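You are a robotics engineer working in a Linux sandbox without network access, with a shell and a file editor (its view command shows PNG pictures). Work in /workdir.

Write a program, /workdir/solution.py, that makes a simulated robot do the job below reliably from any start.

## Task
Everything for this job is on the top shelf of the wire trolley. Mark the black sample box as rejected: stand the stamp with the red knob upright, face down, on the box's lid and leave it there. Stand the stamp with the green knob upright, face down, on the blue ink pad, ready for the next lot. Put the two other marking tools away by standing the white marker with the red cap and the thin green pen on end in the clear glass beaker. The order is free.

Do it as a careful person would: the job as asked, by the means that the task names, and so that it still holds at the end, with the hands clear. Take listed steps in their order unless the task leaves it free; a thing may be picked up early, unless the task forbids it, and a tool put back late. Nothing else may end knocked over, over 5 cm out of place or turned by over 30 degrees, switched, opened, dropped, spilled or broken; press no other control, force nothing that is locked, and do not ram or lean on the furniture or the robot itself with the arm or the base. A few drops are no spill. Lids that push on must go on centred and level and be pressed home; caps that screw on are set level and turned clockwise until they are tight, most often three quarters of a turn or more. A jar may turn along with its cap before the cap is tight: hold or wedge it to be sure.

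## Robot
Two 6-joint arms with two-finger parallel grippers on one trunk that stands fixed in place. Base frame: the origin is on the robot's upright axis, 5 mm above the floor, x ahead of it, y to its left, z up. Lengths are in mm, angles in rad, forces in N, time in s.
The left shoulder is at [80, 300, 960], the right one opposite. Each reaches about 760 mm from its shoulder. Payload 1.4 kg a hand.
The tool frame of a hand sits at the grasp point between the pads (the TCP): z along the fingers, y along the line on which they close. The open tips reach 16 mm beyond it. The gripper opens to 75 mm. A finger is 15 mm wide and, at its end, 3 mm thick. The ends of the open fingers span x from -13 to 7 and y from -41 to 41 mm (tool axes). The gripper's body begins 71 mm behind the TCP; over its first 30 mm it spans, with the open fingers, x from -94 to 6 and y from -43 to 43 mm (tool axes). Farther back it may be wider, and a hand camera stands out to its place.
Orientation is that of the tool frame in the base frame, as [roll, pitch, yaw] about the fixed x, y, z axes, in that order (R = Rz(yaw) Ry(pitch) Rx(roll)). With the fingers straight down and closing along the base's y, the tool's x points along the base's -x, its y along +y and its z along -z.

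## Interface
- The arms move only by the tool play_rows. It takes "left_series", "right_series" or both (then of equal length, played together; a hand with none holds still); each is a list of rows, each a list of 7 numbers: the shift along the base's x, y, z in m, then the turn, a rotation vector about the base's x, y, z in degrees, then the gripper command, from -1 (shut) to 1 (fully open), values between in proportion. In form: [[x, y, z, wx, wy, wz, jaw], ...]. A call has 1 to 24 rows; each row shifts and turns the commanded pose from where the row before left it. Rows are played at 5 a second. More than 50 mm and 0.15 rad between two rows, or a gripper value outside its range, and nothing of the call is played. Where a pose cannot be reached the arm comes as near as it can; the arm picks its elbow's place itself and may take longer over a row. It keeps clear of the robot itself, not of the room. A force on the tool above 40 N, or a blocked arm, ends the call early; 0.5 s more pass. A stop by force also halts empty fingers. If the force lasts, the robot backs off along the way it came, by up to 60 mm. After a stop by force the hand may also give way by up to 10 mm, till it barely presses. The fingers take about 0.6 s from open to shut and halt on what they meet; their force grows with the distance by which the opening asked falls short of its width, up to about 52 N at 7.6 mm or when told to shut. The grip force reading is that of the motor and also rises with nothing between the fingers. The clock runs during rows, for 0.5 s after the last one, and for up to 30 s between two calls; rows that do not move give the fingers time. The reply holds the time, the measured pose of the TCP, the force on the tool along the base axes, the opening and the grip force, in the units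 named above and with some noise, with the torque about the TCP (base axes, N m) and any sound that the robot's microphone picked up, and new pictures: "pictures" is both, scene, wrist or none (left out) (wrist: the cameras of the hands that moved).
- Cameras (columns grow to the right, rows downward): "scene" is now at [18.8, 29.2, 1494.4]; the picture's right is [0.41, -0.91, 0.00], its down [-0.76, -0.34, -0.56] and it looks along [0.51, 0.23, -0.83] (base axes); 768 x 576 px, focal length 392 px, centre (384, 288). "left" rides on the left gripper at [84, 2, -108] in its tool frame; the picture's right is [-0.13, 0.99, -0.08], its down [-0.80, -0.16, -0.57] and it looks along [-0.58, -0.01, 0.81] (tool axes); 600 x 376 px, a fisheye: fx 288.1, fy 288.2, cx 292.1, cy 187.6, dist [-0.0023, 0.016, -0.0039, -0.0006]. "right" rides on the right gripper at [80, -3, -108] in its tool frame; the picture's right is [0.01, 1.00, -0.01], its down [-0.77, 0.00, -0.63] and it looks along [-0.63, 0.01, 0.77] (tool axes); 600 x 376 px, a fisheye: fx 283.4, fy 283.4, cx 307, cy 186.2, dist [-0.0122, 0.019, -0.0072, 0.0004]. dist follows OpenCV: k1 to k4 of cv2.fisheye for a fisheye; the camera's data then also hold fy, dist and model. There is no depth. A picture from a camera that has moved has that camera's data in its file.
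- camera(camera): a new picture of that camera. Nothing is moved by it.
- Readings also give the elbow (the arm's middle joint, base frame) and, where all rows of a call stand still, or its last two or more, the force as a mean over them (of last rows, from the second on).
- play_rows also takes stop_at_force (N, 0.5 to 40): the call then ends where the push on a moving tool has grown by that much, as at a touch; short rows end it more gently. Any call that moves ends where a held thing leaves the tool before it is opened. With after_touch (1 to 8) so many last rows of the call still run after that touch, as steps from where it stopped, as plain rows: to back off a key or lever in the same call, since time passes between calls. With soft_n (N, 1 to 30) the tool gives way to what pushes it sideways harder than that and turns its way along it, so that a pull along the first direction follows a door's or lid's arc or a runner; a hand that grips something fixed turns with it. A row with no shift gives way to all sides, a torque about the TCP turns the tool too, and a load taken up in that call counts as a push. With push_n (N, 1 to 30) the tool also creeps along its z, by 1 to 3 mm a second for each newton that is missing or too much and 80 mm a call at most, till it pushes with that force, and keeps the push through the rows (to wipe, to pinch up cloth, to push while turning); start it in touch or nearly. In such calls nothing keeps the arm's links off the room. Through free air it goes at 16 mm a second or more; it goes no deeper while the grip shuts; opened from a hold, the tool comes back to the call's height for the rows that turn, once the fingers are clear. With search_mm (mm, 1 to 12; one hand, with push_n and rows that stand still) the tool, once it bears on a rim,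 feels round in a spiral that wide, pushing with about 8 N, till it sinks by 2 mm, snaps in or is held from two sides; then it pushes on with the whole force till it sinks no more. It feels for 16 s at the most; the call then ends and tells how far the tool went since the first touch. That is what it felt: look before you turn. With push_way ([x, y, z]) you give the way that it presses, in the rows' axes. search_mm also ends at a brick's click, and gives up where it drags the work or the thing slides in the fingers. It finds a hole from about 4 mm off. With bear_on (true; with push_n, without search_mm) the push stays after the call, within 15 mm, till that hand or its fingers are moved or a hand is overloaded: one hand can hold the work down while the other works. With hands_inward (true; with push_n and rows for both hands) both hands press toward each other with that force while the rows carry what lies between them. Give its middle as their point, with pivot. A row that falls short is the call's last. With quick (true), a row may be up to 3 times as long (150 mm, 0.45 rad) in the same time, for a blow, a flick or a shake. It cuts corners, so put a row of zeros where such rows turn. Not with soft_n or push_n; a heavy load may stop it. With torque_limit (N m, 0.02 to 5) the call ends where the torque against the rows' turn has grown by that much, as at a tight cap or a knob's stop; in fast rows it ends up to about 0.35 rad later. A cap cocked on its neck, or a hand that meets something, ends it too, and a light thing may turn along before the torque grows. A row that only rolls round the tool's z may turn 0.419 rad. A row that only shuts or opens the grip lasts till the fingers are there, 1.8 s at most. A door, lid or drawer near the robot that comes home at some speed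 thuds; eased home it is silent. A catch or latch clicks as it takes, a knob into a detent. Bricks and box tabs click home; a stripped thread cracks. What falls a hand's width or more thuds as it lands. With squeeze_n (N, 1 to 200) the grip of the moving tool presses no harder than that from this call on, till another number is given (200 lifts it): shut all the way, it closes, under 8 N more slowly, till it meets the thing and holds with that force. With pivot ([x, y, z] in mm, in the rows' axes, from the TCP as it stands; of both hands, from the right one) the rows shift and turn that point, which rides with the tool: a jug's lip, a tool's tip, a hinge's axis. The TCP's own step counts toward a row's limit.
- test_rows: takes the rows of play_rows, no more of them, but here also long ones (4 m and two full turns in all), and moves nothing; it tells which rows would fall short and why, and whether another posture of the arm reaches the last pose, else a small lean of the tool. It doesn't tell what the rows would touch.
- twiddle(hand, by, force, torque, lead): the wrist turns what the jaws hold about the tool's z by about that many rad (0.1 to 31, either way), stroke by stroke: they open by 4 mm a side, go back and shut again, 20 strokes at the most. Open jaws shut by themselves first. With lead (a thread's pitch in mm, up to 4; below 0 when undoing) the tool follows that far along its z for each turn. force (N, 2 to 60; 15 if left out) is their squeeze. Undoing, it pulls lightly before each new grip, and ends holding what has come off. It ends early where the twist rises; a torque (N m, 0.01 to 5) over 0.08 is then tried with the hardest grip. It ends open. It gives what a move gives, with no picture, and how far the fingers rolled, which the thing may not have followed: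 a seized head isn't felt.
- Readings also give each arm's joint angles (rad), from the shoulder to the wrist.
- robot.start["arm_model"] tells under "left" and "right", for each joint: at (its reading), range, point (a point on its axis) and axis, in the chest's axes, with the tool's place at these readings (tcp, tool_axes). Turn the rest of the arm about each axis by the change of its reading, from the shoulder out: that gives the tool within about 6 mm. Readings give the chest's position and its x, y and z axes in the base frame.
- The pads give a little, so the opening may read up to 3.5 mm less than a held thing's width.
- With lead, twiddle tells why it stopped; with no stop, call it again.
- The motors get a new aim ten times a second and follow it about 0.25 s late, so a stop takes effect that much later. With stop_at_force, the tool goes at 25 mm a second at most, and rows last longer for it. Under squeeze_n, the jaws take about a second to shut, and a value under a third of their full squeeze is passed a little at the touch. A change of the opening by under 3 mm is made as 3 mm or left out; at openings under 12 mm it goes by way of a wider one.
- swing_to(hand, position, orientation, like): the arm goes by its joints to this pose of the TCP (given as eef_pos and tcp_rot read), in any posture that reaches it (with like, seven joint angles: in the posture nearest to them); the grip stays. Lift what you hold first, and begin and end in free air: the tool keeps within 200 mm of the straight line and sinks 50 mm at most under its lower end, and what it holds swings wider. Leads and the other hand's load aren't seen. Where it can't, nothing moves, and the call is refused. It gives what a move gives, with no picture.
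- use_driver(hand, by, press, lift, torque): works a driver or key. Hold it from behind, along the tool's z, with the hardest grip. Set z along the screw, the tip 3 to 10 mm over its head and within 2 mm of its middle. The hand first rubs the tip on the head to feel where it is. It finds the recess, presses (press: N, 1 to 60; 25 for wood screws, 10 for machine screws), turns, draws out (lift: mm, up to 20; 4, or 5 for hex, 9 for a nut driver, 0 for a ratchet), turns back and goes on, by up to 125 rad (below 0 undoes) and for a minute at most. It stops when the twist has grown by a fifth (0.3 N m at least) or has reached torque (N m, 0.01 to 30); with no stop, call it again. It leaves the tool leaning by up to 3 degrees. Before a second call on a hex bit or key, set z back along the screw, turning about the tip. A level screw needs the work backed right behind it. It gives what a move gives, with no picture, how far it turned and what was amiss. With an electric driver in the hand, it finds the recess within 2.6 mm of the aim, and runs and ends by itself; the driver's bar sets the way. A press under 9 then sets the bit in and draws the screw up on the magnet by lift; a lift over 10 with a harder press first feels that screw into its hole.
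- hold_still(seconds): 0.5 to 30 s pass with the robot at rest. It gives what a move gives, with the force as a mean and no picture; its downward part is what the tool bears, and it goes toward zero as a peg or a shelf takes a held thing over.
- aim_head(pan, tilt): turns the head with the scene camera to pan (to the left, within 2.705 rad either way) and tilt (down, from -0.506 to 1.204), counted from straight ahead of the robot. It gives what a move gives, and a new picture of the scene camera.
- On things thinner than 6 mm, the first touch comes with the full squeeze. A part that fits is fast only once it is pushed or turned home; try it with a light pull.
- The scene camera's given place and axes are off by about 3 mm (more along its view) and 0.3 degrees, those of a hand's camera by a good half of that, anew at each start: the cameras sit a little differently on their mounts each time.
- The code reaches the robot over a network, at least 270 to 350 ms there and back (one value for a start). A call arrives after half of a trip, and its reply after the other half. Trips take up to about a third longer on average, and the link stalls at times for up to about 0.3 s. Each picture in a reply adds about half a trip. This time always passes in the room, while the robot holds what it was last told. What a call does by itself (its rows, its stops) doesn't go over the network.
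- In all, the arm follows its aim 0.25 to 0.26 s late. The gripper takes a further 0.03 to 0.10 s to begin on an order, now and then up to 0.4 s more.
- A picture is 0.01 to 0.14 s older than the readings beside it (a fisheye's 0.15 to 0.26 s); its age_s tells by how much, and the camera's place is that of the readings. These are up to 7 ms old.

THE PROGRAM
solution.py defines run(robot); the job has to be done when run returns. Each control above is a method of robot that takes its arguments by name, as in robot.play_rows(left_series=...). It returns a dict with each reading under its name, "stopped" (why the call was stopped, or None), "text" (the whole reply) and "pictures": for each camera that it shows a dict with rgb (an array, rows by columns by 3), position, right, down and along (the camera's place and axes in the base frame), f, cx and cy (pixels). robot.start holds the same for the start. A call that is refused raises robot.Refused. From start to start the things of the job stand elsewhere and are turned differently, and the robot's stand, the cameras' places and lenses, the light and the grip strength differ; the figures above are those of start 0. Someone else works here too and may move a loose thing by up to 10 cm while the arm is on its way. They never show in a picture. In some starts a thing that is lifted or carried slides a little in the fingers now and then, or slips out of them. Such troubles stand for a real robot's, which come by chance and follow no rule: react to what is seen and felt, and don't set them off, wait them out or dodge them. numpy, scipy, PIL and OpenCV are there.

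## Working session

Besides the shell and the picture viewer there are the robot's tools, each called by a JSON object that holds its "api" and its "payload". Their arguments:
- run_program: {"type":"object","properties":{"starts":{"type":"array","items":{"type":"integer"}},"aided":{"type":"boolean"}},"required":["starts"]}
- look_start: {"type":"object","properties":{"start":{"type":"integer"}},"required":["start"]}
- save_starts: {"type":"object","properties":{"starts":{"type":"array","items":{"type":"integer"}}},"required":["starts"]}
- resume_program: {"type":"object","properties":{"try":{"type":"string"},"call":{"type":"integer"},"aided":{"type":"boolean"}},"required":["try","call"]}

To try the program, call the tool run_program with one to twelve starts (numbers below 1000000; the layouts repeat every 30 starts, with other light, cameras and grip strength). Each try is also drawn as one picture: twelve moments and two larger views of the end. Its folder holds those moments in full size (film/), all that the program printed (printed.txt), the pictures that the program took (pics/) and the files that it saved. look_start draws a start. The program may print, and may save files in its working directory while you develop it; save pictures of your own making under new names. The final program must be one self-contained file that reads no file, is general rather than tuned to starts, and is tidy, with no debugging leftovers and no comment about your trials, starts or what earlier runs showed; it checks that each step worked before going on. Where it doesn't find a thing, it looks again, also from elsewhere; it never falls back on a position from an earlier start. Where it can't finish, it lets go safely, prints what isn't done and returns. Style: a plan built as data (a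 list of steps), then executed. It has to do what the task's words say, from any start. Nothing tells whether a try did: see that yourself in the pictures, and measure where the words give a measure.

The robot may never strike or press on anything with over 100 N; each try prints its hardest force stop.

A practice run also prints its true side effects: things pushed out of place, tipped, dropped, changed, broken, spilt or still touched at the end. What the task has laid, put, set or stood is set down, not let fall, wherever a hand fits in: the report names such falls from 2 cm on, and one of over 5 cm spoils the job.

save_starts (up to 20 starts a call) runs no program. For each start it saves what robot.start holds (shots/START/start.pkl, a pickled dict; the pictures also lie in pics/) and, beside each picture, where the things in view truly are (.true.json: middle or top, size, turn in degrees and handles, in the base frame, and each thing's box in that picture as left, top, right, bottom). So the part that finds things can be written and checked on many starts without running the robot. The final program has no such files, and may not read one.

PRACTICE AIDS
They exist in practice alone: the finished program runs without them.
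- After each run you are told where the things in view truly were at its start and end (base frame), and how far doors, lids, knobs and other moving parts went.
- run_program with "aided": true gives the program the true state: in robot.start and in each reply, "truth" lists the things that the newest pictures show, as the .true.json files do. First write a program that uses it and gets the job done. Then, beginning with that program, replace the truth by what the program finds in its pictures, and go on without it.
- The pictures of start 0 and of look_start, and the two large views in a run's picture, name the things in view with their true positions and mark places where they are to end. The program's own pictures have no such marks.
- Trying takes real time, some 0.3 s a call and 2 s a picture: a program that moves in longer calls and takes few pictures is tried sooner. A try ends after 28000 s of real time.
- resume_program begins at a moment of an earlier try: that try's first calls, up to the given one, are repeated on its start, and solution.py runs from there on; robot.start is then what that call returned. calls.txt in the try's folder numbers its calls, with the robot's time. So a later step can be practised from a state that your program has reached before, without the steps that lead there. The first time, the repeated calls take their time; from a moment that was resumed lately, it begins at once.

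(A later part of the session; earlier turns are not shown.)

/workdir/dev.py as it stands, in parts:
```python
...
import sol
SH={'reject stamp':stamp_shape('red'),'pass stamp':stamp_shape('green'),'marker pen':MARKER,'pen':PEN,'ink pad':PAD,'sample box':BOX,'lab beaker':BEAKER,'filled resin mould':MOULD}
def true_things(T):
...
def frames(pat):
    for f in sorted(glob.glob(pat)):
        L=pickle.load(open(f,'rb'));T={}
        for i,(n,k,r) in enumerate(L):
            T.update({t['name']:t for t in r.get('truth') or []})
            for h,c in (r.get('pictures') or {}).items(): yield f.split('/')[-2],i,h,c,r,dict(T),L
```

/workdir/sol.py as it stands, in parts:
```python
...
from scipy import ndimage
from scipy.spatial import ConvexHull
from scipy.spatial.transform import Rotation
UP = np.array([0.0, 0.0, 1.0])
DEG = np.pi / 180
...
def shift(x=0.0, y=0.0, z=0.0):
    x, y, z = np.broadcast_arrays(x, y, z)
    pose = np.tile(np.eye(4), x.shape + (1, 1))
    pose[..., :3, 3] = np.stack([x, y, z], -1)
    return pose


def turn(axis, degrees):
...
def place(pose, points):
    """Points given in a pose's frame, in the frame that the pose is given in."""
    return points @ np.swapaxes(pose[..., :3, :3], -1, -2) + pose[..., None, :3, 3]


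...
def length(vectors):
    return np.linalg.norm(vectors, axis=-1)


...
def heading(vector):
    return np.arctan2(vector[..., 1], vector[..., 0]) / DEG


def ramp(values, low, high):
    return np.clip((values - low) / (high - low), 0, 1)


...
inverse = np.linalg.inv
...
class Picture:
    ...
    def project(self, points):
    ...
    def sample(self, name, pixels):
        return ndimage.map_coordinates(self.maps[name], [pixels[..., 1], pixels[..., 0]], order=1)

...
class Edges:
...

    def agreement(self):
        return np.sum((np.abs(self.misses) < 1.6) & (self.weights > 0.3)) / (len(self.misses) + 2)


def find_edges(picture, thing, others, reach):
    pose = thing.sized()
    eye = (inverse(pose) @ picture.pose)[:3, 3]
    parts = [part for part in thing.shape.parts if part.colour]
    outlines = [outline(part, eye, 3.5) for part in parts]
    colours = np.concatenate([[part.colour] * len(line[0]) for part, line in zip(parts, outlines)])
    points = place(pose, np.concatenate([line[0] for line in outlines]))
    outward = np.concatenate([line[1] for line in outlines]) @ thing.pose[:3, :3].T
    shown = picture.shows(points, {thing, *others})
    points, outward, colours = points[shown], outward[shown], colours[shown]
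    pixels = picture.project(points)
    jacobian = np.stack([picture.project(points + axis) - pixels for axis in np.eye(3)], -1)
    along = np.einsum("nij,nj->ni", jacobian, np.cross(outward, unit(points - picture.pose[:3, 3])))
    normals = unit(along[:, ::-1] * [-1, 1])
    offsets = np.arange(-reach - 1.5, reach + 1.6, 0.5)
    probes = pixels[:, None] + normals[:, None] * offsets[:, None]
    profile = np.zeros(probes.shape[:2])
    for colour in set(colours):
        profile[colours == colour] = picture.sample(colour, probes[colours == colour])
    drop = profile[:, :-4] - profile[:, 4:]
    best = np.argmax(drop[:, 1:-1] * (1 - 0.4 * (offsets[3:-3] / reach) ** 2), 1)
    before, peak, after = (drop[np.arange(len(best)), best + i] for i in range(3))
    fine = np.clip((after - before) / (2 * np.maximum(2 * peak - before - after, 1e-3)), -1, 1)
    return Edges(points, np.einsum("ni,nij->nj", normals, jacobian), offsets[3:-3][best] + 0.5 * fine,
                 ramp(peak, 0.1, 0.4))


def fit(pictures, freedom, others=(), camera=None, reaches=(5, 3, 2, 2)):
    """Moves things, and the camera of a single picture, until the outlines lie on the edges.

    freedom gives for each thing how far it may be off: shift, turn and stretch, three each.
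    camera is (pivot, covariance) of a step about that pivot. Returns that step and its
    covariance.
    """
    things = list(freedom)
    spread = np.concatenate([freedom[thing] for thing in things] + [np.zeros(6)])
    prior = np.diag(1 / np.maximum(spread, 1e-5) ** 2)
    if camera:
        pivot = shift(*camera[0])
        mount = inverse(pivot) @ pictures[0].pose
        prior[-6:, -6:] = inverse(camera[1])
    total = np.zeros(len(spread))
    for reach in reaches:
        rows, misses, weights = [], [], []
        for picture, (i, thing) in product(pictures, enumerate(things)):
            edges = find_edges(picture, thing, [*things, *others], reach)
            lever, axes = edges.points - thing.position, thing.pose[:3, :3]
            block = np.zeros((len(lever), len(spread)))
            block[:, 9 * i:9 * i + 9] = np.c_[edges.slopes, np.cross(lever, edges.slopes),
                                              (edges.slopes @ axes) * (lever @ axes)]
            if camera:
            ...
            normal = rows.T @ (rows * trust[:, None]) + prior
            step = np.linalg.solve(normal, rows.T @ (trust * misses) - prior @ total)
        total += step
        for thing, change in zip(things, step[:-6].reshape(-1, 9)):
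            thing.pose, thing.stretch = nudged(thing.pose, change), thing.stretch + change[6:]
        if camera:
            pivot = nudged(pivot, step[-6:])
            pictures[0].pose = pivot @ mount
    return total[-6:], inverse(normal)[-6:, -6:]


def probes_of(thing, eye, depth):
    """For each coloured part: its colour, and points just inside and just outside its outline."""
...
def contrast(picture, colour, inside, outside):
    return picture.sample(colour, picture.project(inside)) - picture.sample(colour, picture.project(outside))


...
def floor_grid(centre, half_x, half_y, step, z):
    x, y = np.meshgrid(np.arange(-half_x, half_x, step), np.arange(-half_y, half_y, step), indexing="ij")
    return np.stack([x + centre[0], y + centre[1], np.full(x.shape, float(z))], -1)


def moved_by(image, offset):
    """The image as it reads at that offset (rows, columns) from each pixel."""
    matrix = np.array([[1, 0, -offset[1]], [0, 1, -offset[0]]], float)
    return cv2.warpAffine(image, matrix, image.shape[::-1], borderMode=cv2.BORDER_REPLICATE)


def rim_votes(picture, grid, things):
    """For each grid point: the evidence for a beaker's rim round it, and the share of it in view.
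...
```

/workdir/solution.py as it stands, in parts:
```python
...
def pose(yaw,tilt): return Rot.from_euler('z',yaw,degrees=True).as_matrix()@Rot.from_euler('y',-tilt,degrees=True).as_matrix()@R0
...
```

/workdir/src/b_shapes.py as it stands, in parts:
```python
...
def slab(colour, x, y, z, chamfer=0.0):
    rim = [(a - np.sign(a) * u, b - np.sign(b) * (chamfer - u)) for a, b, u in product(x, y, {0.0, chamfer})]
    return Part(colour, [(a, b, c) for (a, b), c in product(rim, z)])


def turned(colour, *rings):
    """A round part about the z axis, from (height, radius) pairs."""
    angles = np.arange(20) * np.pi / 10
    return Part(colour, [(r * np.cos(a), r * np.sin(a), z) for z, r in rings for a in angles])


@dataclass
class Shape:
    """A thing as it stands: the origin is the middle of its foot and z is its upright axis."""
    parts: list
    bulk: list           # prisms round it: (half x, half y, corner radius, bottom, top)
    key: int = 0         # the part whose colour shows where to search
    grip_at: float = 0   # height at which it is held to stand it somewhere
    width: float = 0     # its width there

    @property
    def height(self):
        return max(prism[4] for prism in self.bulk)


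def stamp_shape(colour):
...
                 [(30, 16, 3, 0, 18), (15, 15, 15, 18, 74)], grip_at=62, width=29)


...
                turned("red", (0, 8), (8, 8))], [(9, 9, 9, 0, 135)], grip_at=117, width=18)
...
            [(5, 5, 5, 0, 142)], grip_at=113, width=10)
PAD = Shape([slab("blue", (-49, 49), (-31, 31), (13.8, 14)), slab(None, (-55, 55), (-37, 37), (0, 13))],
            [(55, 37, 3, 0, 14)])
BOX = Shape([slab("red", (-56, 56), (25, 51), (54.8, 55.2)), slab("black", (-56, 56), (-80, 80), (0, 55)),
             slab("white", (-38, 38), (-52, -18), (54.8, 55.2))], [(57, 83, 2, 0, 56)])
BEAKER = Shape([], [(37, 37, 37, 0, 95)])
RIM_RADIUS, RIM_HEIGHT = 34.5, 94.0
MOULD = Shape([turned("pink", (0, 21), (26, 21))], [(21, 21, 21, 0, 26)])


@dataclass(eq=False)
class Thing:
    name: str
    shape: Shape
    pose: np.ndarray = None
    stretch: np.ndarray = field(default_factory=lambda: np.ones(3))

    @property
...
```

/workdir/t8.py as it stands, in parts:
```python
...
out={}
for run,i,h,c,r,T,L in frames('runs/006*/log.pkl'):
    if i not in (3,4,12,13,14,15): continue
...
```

```bash
cd /workdir
python3 - <<'E'
s=open('/workdir/src/c_vision.py').read()
s=s.replace('''    freedom gives for each thing how far it may be off: shift, turn and stretch, three each.
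    camera is (pivot, covariance) of a step about that pivot. Returns that step and its
    covariance.
    """
    things = list(freedom)
    spread = np.concatenate([freedom[thing] for thing in things] + [np.zeros(6)])
    prior = np.diag(1 / np.maximum(spread, 1e-5) ** 2)
    if camera:
        pivot = shift(*camera[0])
        mount = inverse(pivot) @ pictures[0].pose
        prior[-6:, -6:] = inverse(camera[1])
    total = np.zeros(len(spread))
''','''    freedom gives for each thing the covariance of its shift, turn and stretch. camera is
    (pivot, covariance of a step about that pivot). Returns the camera's new covariance.
    """
    things = list(freedom)
    spread = block_diag(*freedom.values(), camera[1] if camera else np.zeros((6, 6)))
    prior = inverse(spread + 1e-7 * np.eye(len(spread)))
    if camera:
        pivot = shift(*camera[0])
        mount = inverse(pivot) @ pictures[0].pose
    total = np.zeros(len(spread))
''').replace("    return total[-6:], inverse(normal)[-6:, -6:]","    return inverse(normal)[-6:, -6:]")
s=s.replace('''
    def agreement(self):
        return np.sum((np.abs(self.misses) < 1.6) & (self.weights > 0.3)) / (len(self.misses) + 2)
''','''    vivid: np.ndarray     # which belong to a coloured part, not a black or white one
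''')
s=s.replace("                 ramp(peak, 0.1, 0.4))",'                 ramp(peak, 0.1, 0.4), ~np.isin(colours, ["black", "white"]))')
s=s.replace('''def fit(pictures''','''def agreement(pictures, thing, others):
    """How well a thing's visible outline lies on edges (0 to 1), and how many points tell so."""
    edges = [find_edges(picture, thing, others, 2) for picture in pictures]
    hits = np.concatenate([ramp(np.abs(e.misses), 2.2, 1.2) * ramp(e.weights, 0, 0.6) for e in edges])
    vivid = np.concatenate([e.vivid for e in edges])
    say = np.where(vivid, 1, 0.3)
    return hits @ say / (say.sum() + 2 * len(pictures)), vivid.sum() / len(pictures)


def fit(pictures''')
open('/workdir/src/c_vision.py','w').write(s)
s=open('/workdir/src/a_base.py').read()
s=s.replace("from scipy.spatial import ConvexHull","from scipy.linalg import block_diag\nfrom scipy.spatial import ConvexHull")
open('/workdir/src/a_base.py','w').write(s)

s=open('/workdir/src/b_shapes.py').read()
a=s.index('@dataclass\nclass Shape')
s=s[:a]+'''@dataclass
class Prism:
    """The room that a piece takes up: a rectangle with rounded corners between two heights."""
    half_x: float
    half_y: float
    corner: float
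    bottom: float
    top: float
    hollow: bool = False

    def distance(self, points):
        x = np.abs(points[..., 0]) - self.half_x + self.corner
        y = np.abs(points[..., 1]) - self.half_y + self.corner
        beside = np.hypot(x.clip(0), y.clip(0)) + np.maximum(x, y).clip(None, 0) - self.corner
        if self.hollow:
            beside = np.abs(beside + 1.5) - 1.5
        beyond = np.maximum(points[..., 2] - self.top, self.bottom - points[..., 2])
        return np.hypot(beside.clip(0), beyond.clip(0)) + np.maximum(beside, beyond).clip(None, 0)


@dataclass(eq=False)
class Shape:
    """A thing as it stands: the origin is the middle of its foot and z is its upright axis."""
    parts: list          # the colour of the first one shows where to search
    bulk: list
    rests: tuple = (np.eye(4),)    # the ways in which it can rest on a level surface
    grip_at: float = 0   # height at which it is held to stand it somewhere
    width: float = 0     # its width there
    slender: bool = False
    size_doubt: float = 0

    @property
    def height(self):
        return self.bulk[-1].top


def stamp_shape(colour):
    return Shape([turned(colour, (41, 6), (63, 14.8), (74, 8)), turned(colour, (18, 6), (41, 6)),
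                  slab("wood", (-30, 30), (-15.7, 15.7), (4.5, 18.2), 2.5)],
                 [Prism(30, 16, 3, 0, 18), Prism(15, 15, 15, 18, 74)],
                 rests=(np.eye(4), shift(z=16) @ turn("x", 90), shift(z=34) @ turn("y", 108)),
                 grip_at=63, width=29)


MARKER = Shape([turned("red", (89, 9), (135, 8.5)), turned("white", (8, 8.2), (87, 8.2)),
                turned("red", (0, 8), (8, 8))], [Prism(9, 9, 9, 0, 135)],
               rests=(shift(z=9) @ turn("y", 90),), grip_at=118, width=18, slender=True)
PEN = Shape([turned("green", (10, 4.8), (94, 4.8)), turned("black", (94.5, 4.9), (125, 4.4))],
            [Prism(5, 5, 5, 0, 142)], rests=(shift(z=5) @ turn("y", 90),), grip_at=112, width=10, slender=True)
PAD = Shape([slab("blue", (-49, 49), (-31, 31), (13.8, 14)), slab(None, (-55, 55), (-37, 37), (0, 13))],
            [Prism(55, 37, 3, 0, 14)])
BOX = Shape([slab("red", (-56.5, 56.5), (24.7, 51), (54.8, 55.2)), slab("black", (-56, 56), (-80, 80), (0, 55)),
             slab("white", (-38, 38), (-51, -18.4), (54.8, 55.2)), slab("wood", (-38, 38), (-18.4, -8), (54.8, 55.2))],
            [Prism(56, 80, 2, 0, 55)], size_doubt=0.03)
RIM_RADIUS, RIM_HEIGHT, BEAKER_FLOOR = 34.5, 94.0, 3.0
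BEAKER = Shape([], [Prism(35.5, 35.5, 35.5, 0, 95, hollow=True)])
MOULD = Shape([turned("pink", (0, 21), (26, 21))], [Prism(21, 21, 21, 0, 26)])
SHELF_HALF = np.array([199.0, 383.0])
HOOP_HEIGHT = 215.0


@dataclass(eq=False)
class Thing:
    name: str
    shape: Shape
    pose: np.ndarray = None
    stretch: np.ndarray = field(default_factory=lambda: np.ones(3))

    @property
    def position(self):
        return self.pose[:3, 3]

    @property
    def axis(self):
        return self.pose[:3, 2]

    @property
    def middle(self):
        return self.position + self.axis * self.shape.height / 2

    @property
    def top(self):
        """The pose of the middle of its upper face."""
        return self.pose @ shift(z=self.shape.height * self.stretch[2])

    def sized(self):
        return self.pose @ np.diag([*self.stretch, 1])

    def inset(self, points):
        """How far inside its footprint the points lie."""
        prism = self.shape.bulk[0]
        local = place(inverse(self.sized()), points)
        return np.min([prism.half_x, prism.half_y] - np.abs(local[..., :2]), -1)

    def balls(self):
        """Rows of x, y, z and radius that fill a pen or a stamp, in its own frame."""
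        radius = self.shape.width / 2
        if self.shape.slender:
            return np.array([(0, 0, z, radius) for z in np.linspace(radius, self.shape.height - radius, 12)])
        block = [(x, y, 9, 9) for x, y in product((-23, 0, 23), (-8, 8))]
        return np.array(block + [(0, 0, 32, 7), (0, 0, self.shape.height - radius, radius)], float)

    def freedom(self, shifts, turns, axes=np.eye(3), about=None):
        """Covariance of its pose and size, from spreads (mm, degrees) along and about some axes."""
        lever = self.position - (self.middle if about is None else about)
        ways = block_diag(axes, axes, np.eye(3))
        ways[:3, 3:6] = np.cross(axes.T, lever).T
        ways = ways * np.r_[shifts, np.array(turns) * DEG, [self.shape.size_doubt] * 3]
        return ways @ ways.T


'''
open('/workdir/src/b_shapes.py','w').write(s)
E
cat >> src/d_find.py <<'E'
def find_rim(pictures, centre, half_x, half_y, things):
    """The likeliest place of the beaker's foot, its votes, and those of the best rival place."""
    grid = floor_grid(centre, half_x + 45, half_y + 45, 1.25, centre[2] + RIM_HEIGHT)
    votes, in_view = np.sum([rim_votes(picture, grid, things) for picture in pictures], 0)
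    votes = (votes / np.sqrt(np.maximum(in_view, 0.5) * len(pictures)))[32:-32, 32:-32]
    grid = grid[32:-32, 32:-32]
    best = grid[np.unravel_index(votes.argmax(), votes.shape)]
    return best - UP * RIM_HEIGHT, votes.max(), votes[length(grid - best) > 14].max()


def find_shelf(pictures, near):
    """The pose of the middle of the top shelf, from its rails and cross wires."""
    def evidence(frame):
        step = 2.0
        grid = floor_grid((0, 0), 420, 620, step, 0)
        pixels = [picture.project(place(frame, grid)) for picture in pictures]
        top = np.mean([picture.sample("shade", at) for picture, at in zip(pictures, pixels)], 0)
        total = 0
        for way, lines in (((1, 0), (-1, 1)), ((0, 1), (-1, -1 / 3, 1 / 3, 1))):
            way = np.array(way)
            smooth = cv2.blur(top, tuple(1 + 14 * way))
            line = np.minimum(moved_by(smooth, 3 * way), moved_by(smooth, -3 * way)) - smooth
            line = cv2.blur(ramp(line, 0, 0.3), tuple(1 + way * int(2 * SHELF_HALF[::-1] @ way / step)))
            total = total + sum(moved_by(line, share * way * SHELF_HALF / step) for share in lines)
        return total.max(), frame @ shift(*grid[np.unravel_index(total.argmax(), total.shape)])

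    def best(frames):
        return max(map(evidence, frames), key=lambda result: result[0])[1]

    eye = pictures[0].pose[:3, 3]
    frame = best(shift(*near) @ turn("z", np.arange(-20, 20.1, 1)))
    sight = (frame[:3, 3] - eye) / (frame[2, 3] - eye[2])
    return best([shift(*(sight * rise)) @ frame @ turn("z", yaw)
                 for rise, yaw in product(range(-20, 21, 4), (-0.5, 0, 0.5))])


def best_turn(picture, thing, rest, anchors):
    """The pose, turned about the upright through one of the anchors, that matches the picture best."""
    middle = anchors.mean(0)
    offsets = (anchors - middle)[:, None]
    best = (-np.inf, None)
    for yaw in np.arange(0, 360, 12 if 0 < thing.shape.grip_at < 100 else 5):
        trial = Thing(thing.name, thing.shape, shift(*middle) @ turn("z", yaw) @ rest)
        scores = [contrast(picture, colour, inside + offsets, outside + offsets).mean(1)
                  for colour, inside, outside in probes_of(trial, picture.pose[:3, 3], 4)]
        scores = np.mean(np.sqrt(np.clip(scores, 0.01, None)), 0)
        if scores.max() > best[0]:
            best = (scores.max(), shift(*offsets[scores.argmax(), 0]) @ trial.pose)
    return best


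def guesses_on(picture, thing, grid, allowed):
    """Scored poses of a thing at rest on a level grid: one for each patch of its colour and each rest."""
    key = thing.shape.parts[0]
    for rest in thing.shape.rests:
        spot = place(rest, key.corners.mean(0))[0]
        pixels = picture.project(grid + UP * spot[2])
        colour = ndimage.uniform_filter(picture.sample(key.colour, pixels), 3) * allowed
        patches, count = ndimage.label(colour > 0.22)
        sizes = np.bincount(patches.ravel(), colour.ravel())[1:]
        for index in np.argsort(-sizes)[:5]:
            anchors = grid[patches == index + 1]
            if len(anchors) >= 5:
                yield best_turn(picture, thing, shift(-spot[0], -spot[1]) @ rest, anchors[::1 + len(anchors) // 250])


E
cat > t9.py <<'E'
from dev import *
import time
for run,i,h,c,r,T,L in frames('runs/006*/log.pkl'):
    if i!=3: continue
    pic=Picture(c);th=true_things(T);p=th['ink pad'];t=time.time()
    F=find_shelf([pic],np.r_[p.position[:2]+[-60,0],585])
    o=f"{run[4:]} {(inverse(p.pose)@F)[:3,3].round(0)} {heading((inverse(p.pose)@F)[:3,0]):.1f} {time.time()-t:.1f}s";t=time.time()
    for n,a in th.items():
        if not a.shape.parts: continue
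        g=floor_grid(F[:3,3],230,420,3,F[2,3]+14*(n=='reject stamp'));b=Thing(n,a.shape);res=[]
        for s,P in sorted(guesses_on(pic,b,g,1),key=lambda x:-x[0])[:3]:
            b=Thing(n,a.shape,P);fit([pic],{b:b.freedom((4,4,0),(0,0,6))},reaches=(2,2,2));res.append((agreement([pic],b,[])[0],s,length(b.middle-a.middle)))
        o+=f"\n   {n[:6]} "+' '.join('%.2f,%.2f,e%.0f'%x for x in res)
    print(o.replace('\n  ',' |'),f'{time.time()-t:.1f}s')
E
python3 t9.py
```

```text
start1 [-95. -69.  -4.] -4.0 2.4s | reject 0.77,0.69,e20 0.82,0.69,e6 0.28,0.52,e159 | sample 0.93,0.81,e7 0.19,0.34,e197 0.19,0.33,e177 | pass s 0.78,0.57,e7 0.70,0.52,e20 0.26,0.48,e306 | ink pa 0.37,0.52,e28 | marker 0.91,0.80,e9 0.37,0.57,e29 0.31,0.43,e226 | pen 0.96,0.88,e9 0.22,0.47,e304 2.1s
start13 [-80. -72.  -5.] -3.5 2.2s | reject 0.86,0.77,e11 0.73,0.70,e27 0.54,0.61,e30 | sample 0.95,0.80,e9 0.19,0.30,e194 0.13,0.29,e157 | pass s 0.79,0.60,e11 0.77,0.54,e27 0.47,0.44,e31 | ink pa 0.37,0.47,e25 | marker 0.92,0.80,e8 0.38,0.55,e18 0.52,0.46,e216 | pen 0.95,0.80,e8 0.27,0.56,e303 | filled 0.66,0.68,e201 0.52,0.62,e227 0.51,0.51,e287 2.3s
start18 [-90. -71.  -4.] -4.0 2.3s | reject 0.84,0.78,e5 0.70,0.75,e22 0.50,0.62,e28 | sample 0.91,0.74,e5 0.24,0.35,e236 0.20,0.26,e133 | pass s 0.78,0.51,e6 0.34,0.49,e303 0.43,0.48,e301 | ink pa 0.38,0.45,e25 | marker 0.93,0.81,e6 0.39,0.59,e28 0.56,0.43,e264 | pen 0.96,0.83,e6 0.33,0.47,e321 2.1s
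start3 [-89. -74.  -1.] -4.0 2.1s | reject 0.81,0.62,e1 0.66,0.60,e18 0.49,0.57,e223 | sample 0.90,0.70,e2 0.21,0.30,e256 0.15,0.29,e132 | pass s 0.80,0.53,e3 0.42,0.46,e306 0.65,0.45,e19 | ink pa 0.40,0.52,e31 | marker 0.93,0.83,e4 0.39,0.58,e28 0.47,0.46,e222 | pen 0.94,0.73,e2 0.29,0.48,e312 | filled 0.64,0.51,e4 0.44,0.50,e219 0.06,0.10,e27 2.2s
start6 [-76. -78.  -2.] -3.5 2.3s | reject 0.91,0.85,e12 0.67,0.79,e28 0.56,0.66,e31 | sample 0.92,0.85,e10 0.23,0.35,e196 0.18,0.30,e141 | pass s 0.82,0.63,e11 0.47,0.53,e28 0.24,0.52,e311 | ink pa 0.41,0.52,e19 | marker 0.96,0.93,e11 0.37,0.57,e13 0.36,0.47,e221 | pen 0.95,0.86,e11 0.41,0.67,e71 0.26,0.49,e328 | filled 0.27,0.44,e31 0.54,0.44,e278 0.11,0.26,e345 2.7s
start8 [-86. -73.  -1.] -3.0 2.1s | reject 0.86,0.74,e5 0.75,0.70,e21 0.47,0.58,e234 | sample 0.90,0.75,e3 0.18,0.33,e255 0.14,0.30,e133 | pass s 0.80,0.56,e4 0.75,0.52,e20 0.52,0.43,e26 | ink pa 0.37,0.54,e25 | marker 0.90,0.73,e4 0.37,0.50,e22 0.47,0.46,e219 | pen 0.94,0.73,e4 0.31,0.51,e300 2.0s
```

```bash
cd /workdir && ls && ls src && cat src/a_base.py src/b_shapes.py
```

```text
dev.py
errs.pkl
exp_head.py
lib.py
mont.py
pics
runs
shots
sol.py
solution.py
src
start0
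t1.py
t2.py
t3.py
t4.py
t5.py
t6.py
t7.py
t8.py
t9.py
tab.py
v
a_base.py
b_shapes.py
c_vision.py
d_find.py
"""Stand two stamps on the sample box and the ink pad, and two pens in the beaker.

The head camera maps the trolley's top shelf. Each picture of a hand's camera is fitted to
that map, which tells where the hand truly is and whether a thing has moved. Grasps are chosen
by a search over reach and clearance. Lengths are in mm; poses are 4 x 4 matrices.
"""
from dataclasses import dataclass, field
from itertools import product

import cv2
import numpy as np
from scipy import ndimage
from scipy.linalg import block_diag
from scipy.spatial import ConvexHull
from scipy.spatial.transform import Rotation

UP = np.array([0.0, 0.0, 1.0])
DEG = np.pi / 180


# ---------------------------------------------------------------- poses

def shift(x=0.0, y=0.0, z=0.0):
    x, y, z = np.broadcast_arrays(x, y, z)
    pose = np.tile(np.eye(4), x.shape + (1, 1))
    pose[..., :3, 3] = np.stack([x, y, z], -1)
    return pose


def turn(axis, degrees):
    angle = np.asarray(degrees, float) * DEG
    i, j = {"x": (1, 2), "y": (2, 0), "z": (0, 1)}[axis]
    pose = np.tile(np.eye(4), angle.shape + (1, 1))
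    pose[..., i, i] = pose[..., j, j] = np.cos(angle)
    pose[..., j, i] = np.sin(angle)
    pose[..., i, j] = -np.sin(angle)
    return pose


def make_pose(axes, position):
    pose = np.eye(4)
    pose[:3, :3], pose[:3, 3] = axes, position
    return pose


def place(pose, points):
    """Points given in a pose's frame, in the frame that the pose is given in."""
    return points @ np.swapaxes(pose[..., :3, :3], -1, -2) + pose[..., None, :3, 3]


def nudged(pose, step):
    """The pose after a shift and a turn about its own origin, both along the base's axes."""
    return make_pose(Rotation.from_rotvec(step[3:6]).as_matrix() @ pose[:3, :3], pose[:3, 3] + step[:3])


def step_between(start, end):
    """The step that nudges start into end."""
    spin = Rotation.from_matrix(end[:3, :3] @ start[:3, :3].T).as_rotvec()
    return np.r_[end[:3, 3] - start[:3, 3], spin]


def length(vectors):
    return np.linalg.norm(vectors, axis=-1)


def unit(vectors):
    return vectors / (length(vectors)[..., None] + 1e-12)


def heading(vector):
    return np.arctan2(vector[..., 1], vector[..., 0]) / DEG


def ramp(values, low, high):
    return np.clip((values - low) / (high - low), 0, 1)


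def combinations(*ranges):
    return np.array(list(product(*ranges)), float).T


inverse = np.linalg.inv


# ---------------------------------------------------------------- shapes of the things

class Part:
    """A convex piece of a thing. Its outline is looked for in the colour map of that name."""

    def __init__(self, colour, corners):
        self.colour, self.corners = colour, np.array(corners, float)
        self.faces = np.unique(ConvexHull(self.corners).equations.round(5), axis=0)


def slab(colour, x, y, z, chamfer=0.0):
    rim = [(a - np.sign(a) * u, b - np.sign(b) * (chamfer - u)) for a, b, u in product(x, y, {0.0, chamfer})]
    return Part(colour, [(a, b, c) for (a, b), c in product(rim, z)])


def turned(colour, *rings):
    """A round part about the z axis, from (height, radius) pairs."""
    angles = np.arange(20) * np.pi / 10
    return Part(colour, [(r * np.cos(a), r * np.sin(a), z) for z, r in rings for a in angles])


@dataclass
class Prism:
    """The room that a piece takes up: a rectangle with rounded corners between two heights."""
    half_x: float
    half_y: float
    corner: float
    bottom: float
    top: float
    hollow: bool = False

    def distance(self, points):
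        x = np.abs(points[..., 0]) - self.half_x + self.corner
        y = np.abs(points[..., 1]) - self.half_y + self.corner
        beside = np.hypot(x.clip(0), y.clip(0)) + np.maximum(x, y).clip(None, 0) - self.corner
        if self.hollow:
            beside = np.abs(beside + 1.5) - 1.5
        beyond = np.maximum(points[..., 2] - self.top, self.bottom - points[..., 2])
        return np.hypot(beside.clip(0), beyond.clip(0)) + np.maximum(beside, beyond).clip(None, 0)


@dataclass(eq=False)
class Shape:
    """A thing as it stands: the origin is the middle of its foot and z is its upright axis."""
    parts: list          # the colour of the first one shows where to search
    bulk: list
    rests: tuple = (np.eye(4),)    # the ways in which it can rest on a level surface
    grip_at: float = 0   # height at which it is held to stand it somewhere
    width: float = 0     # its width there
    slender: bool = False
    size_doubt: float = 0

    @property
    def height(self):
        return self.bulk[-1].top


def stamp_shape(colour):
    return Shape([turned(colour, (41, 6), (63, 14.8), (74, 8)), turned(colour, (18, 6), (41, 6)),
                  slab("wood", (-30, 30), (-15.7, 15.7), (4.5, 18.2), 2.5)],
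                 [Prism(30, 16, 3, 0, 18), Prism(15, 15, 15, 18, 74)],
                 rests=(np.eye(4), shift(z=16) @ turn("x", 90), shift(z=34) @ turn("y", 108)),
                 grip_at=63, width=29)


MARKER = Shape([turned("red", (89, 9), (135, 8.5)), turned("white", (8, 8.2), (87, 8.2)),
                turned("red", (0, 8), (8, 8))], [Prism(9, 9, 9, 0, 135)],
               rests=(shift(z=9) @ turn("y", 90),), grip_at=118, width=18, slender=True)
PEN = Shape([turned("green", (10, 4.8), (94, 4.8)), turned("black", (94.5, 4.9), (125, 4.4))],
            [Prism(5, 5, 5, 0, 142)], rests=(shift(z=5) @ turn("y", 90),), grip_at=112, width=10, slender=True)
PAD = Shape([slab("blue", (-49, 49), (-31, 31), (13.8, 14)), slab(None, (-55, 55), (-37, 37), (0, 13))],
            [Prism(55, 37, 3, 0, 14)])
BOX = Shape([slab("red", (-56.5, 56.5), (24.7, 51), (54.8, 55.2)), slab("black", (-56, 56), (-80, 80), (0, 55)),
             slab("white", (-38, 38), (-51, -18.4), (54.8, 55.2)), slab("wood", (-38, 38), (-18.4, -8), (54.8, 55.2))],
            [Prism(56, 80, 2, 0, 55)], size_doubt=0.03)
RIM_RADIUS, RIM_HEIGHT, BEAKER_FLOOR = 34.5, 94.0, 3.0
BEAKER = Shape([], [Prism(35.5, 35.5, 35.5, 0, 95, hollow=True)])
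MOULD = Shape([turned("pink", (0, 21), (26, 21))], [Prism(21, 21, 21, 0, 26)])
SHELF_HALF = np.array([199.0, 383.0])
HOOP_HEIGHT = 215.0


@dataclass(eq=False)
class Thing:
    name: str
    shape: Shape
    pose: np.ndarray = None
    stretch: np.ndarray = field(default_factory=lambda: np.ones(3))

    @property
    def position(self):
        return self.pose[:3, 3]

    @property
    def axis(self):
        return self.pose[:3, 2]

    @property
    def middle(self):
        return self.position + self.axis * self.shape.height / 2

    @property
    def top(self):
        """The pose of the middle of its upper face."""
        return self.pose @ shift(z=self.shape.height * self.stretch[2])

    def sized(self):
        return self.pose @ np.diag([*self.stretch, 1])

    def inset(self, points):
        """How far inside its footprint the points lie."""
        prism = self.shape.bulk[0]
        local = place(inverse(self.sized()), points)
        return np.min([prism.half_x, prism.half_y] - np.abs(local[..., :2]), -1)

    def balls(self):
        """Rows of x, y, z and radius that fill a pen or a stamp, in its own frame."""
        radius = self.shape.width / 2
        if self.shape.slender:
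            return np.array([(0, 0, z, radius) for z in np.linspace(radius, self.shape.height - radius, 12)])
        block = [(x, y, 9, 9) for x, y in product((-23, 0, 23), (-8, 8))]
        return np.array(block + [(0, 0, 32, 7), (0, 0, self.shape.height - radius, radius)], float)

    def freedom(self, shifts, turns, axes=np.eye(3), about=None):
        """Covariance of its pose and size, from spreads (mm, degrees) along and about some axes."""
        lever = self.position - (self.middle if about is None else about)
        ways = block_diag(axes, axes, np.eye(3))
        ways[:3, 3:6] = np.cross(axes.T, lever).T
        ways = ways * np.r_[shifts, np.array(turns) * DEG, [self.shape.size_doubt] * 3]
        return ways @ ways.T
```

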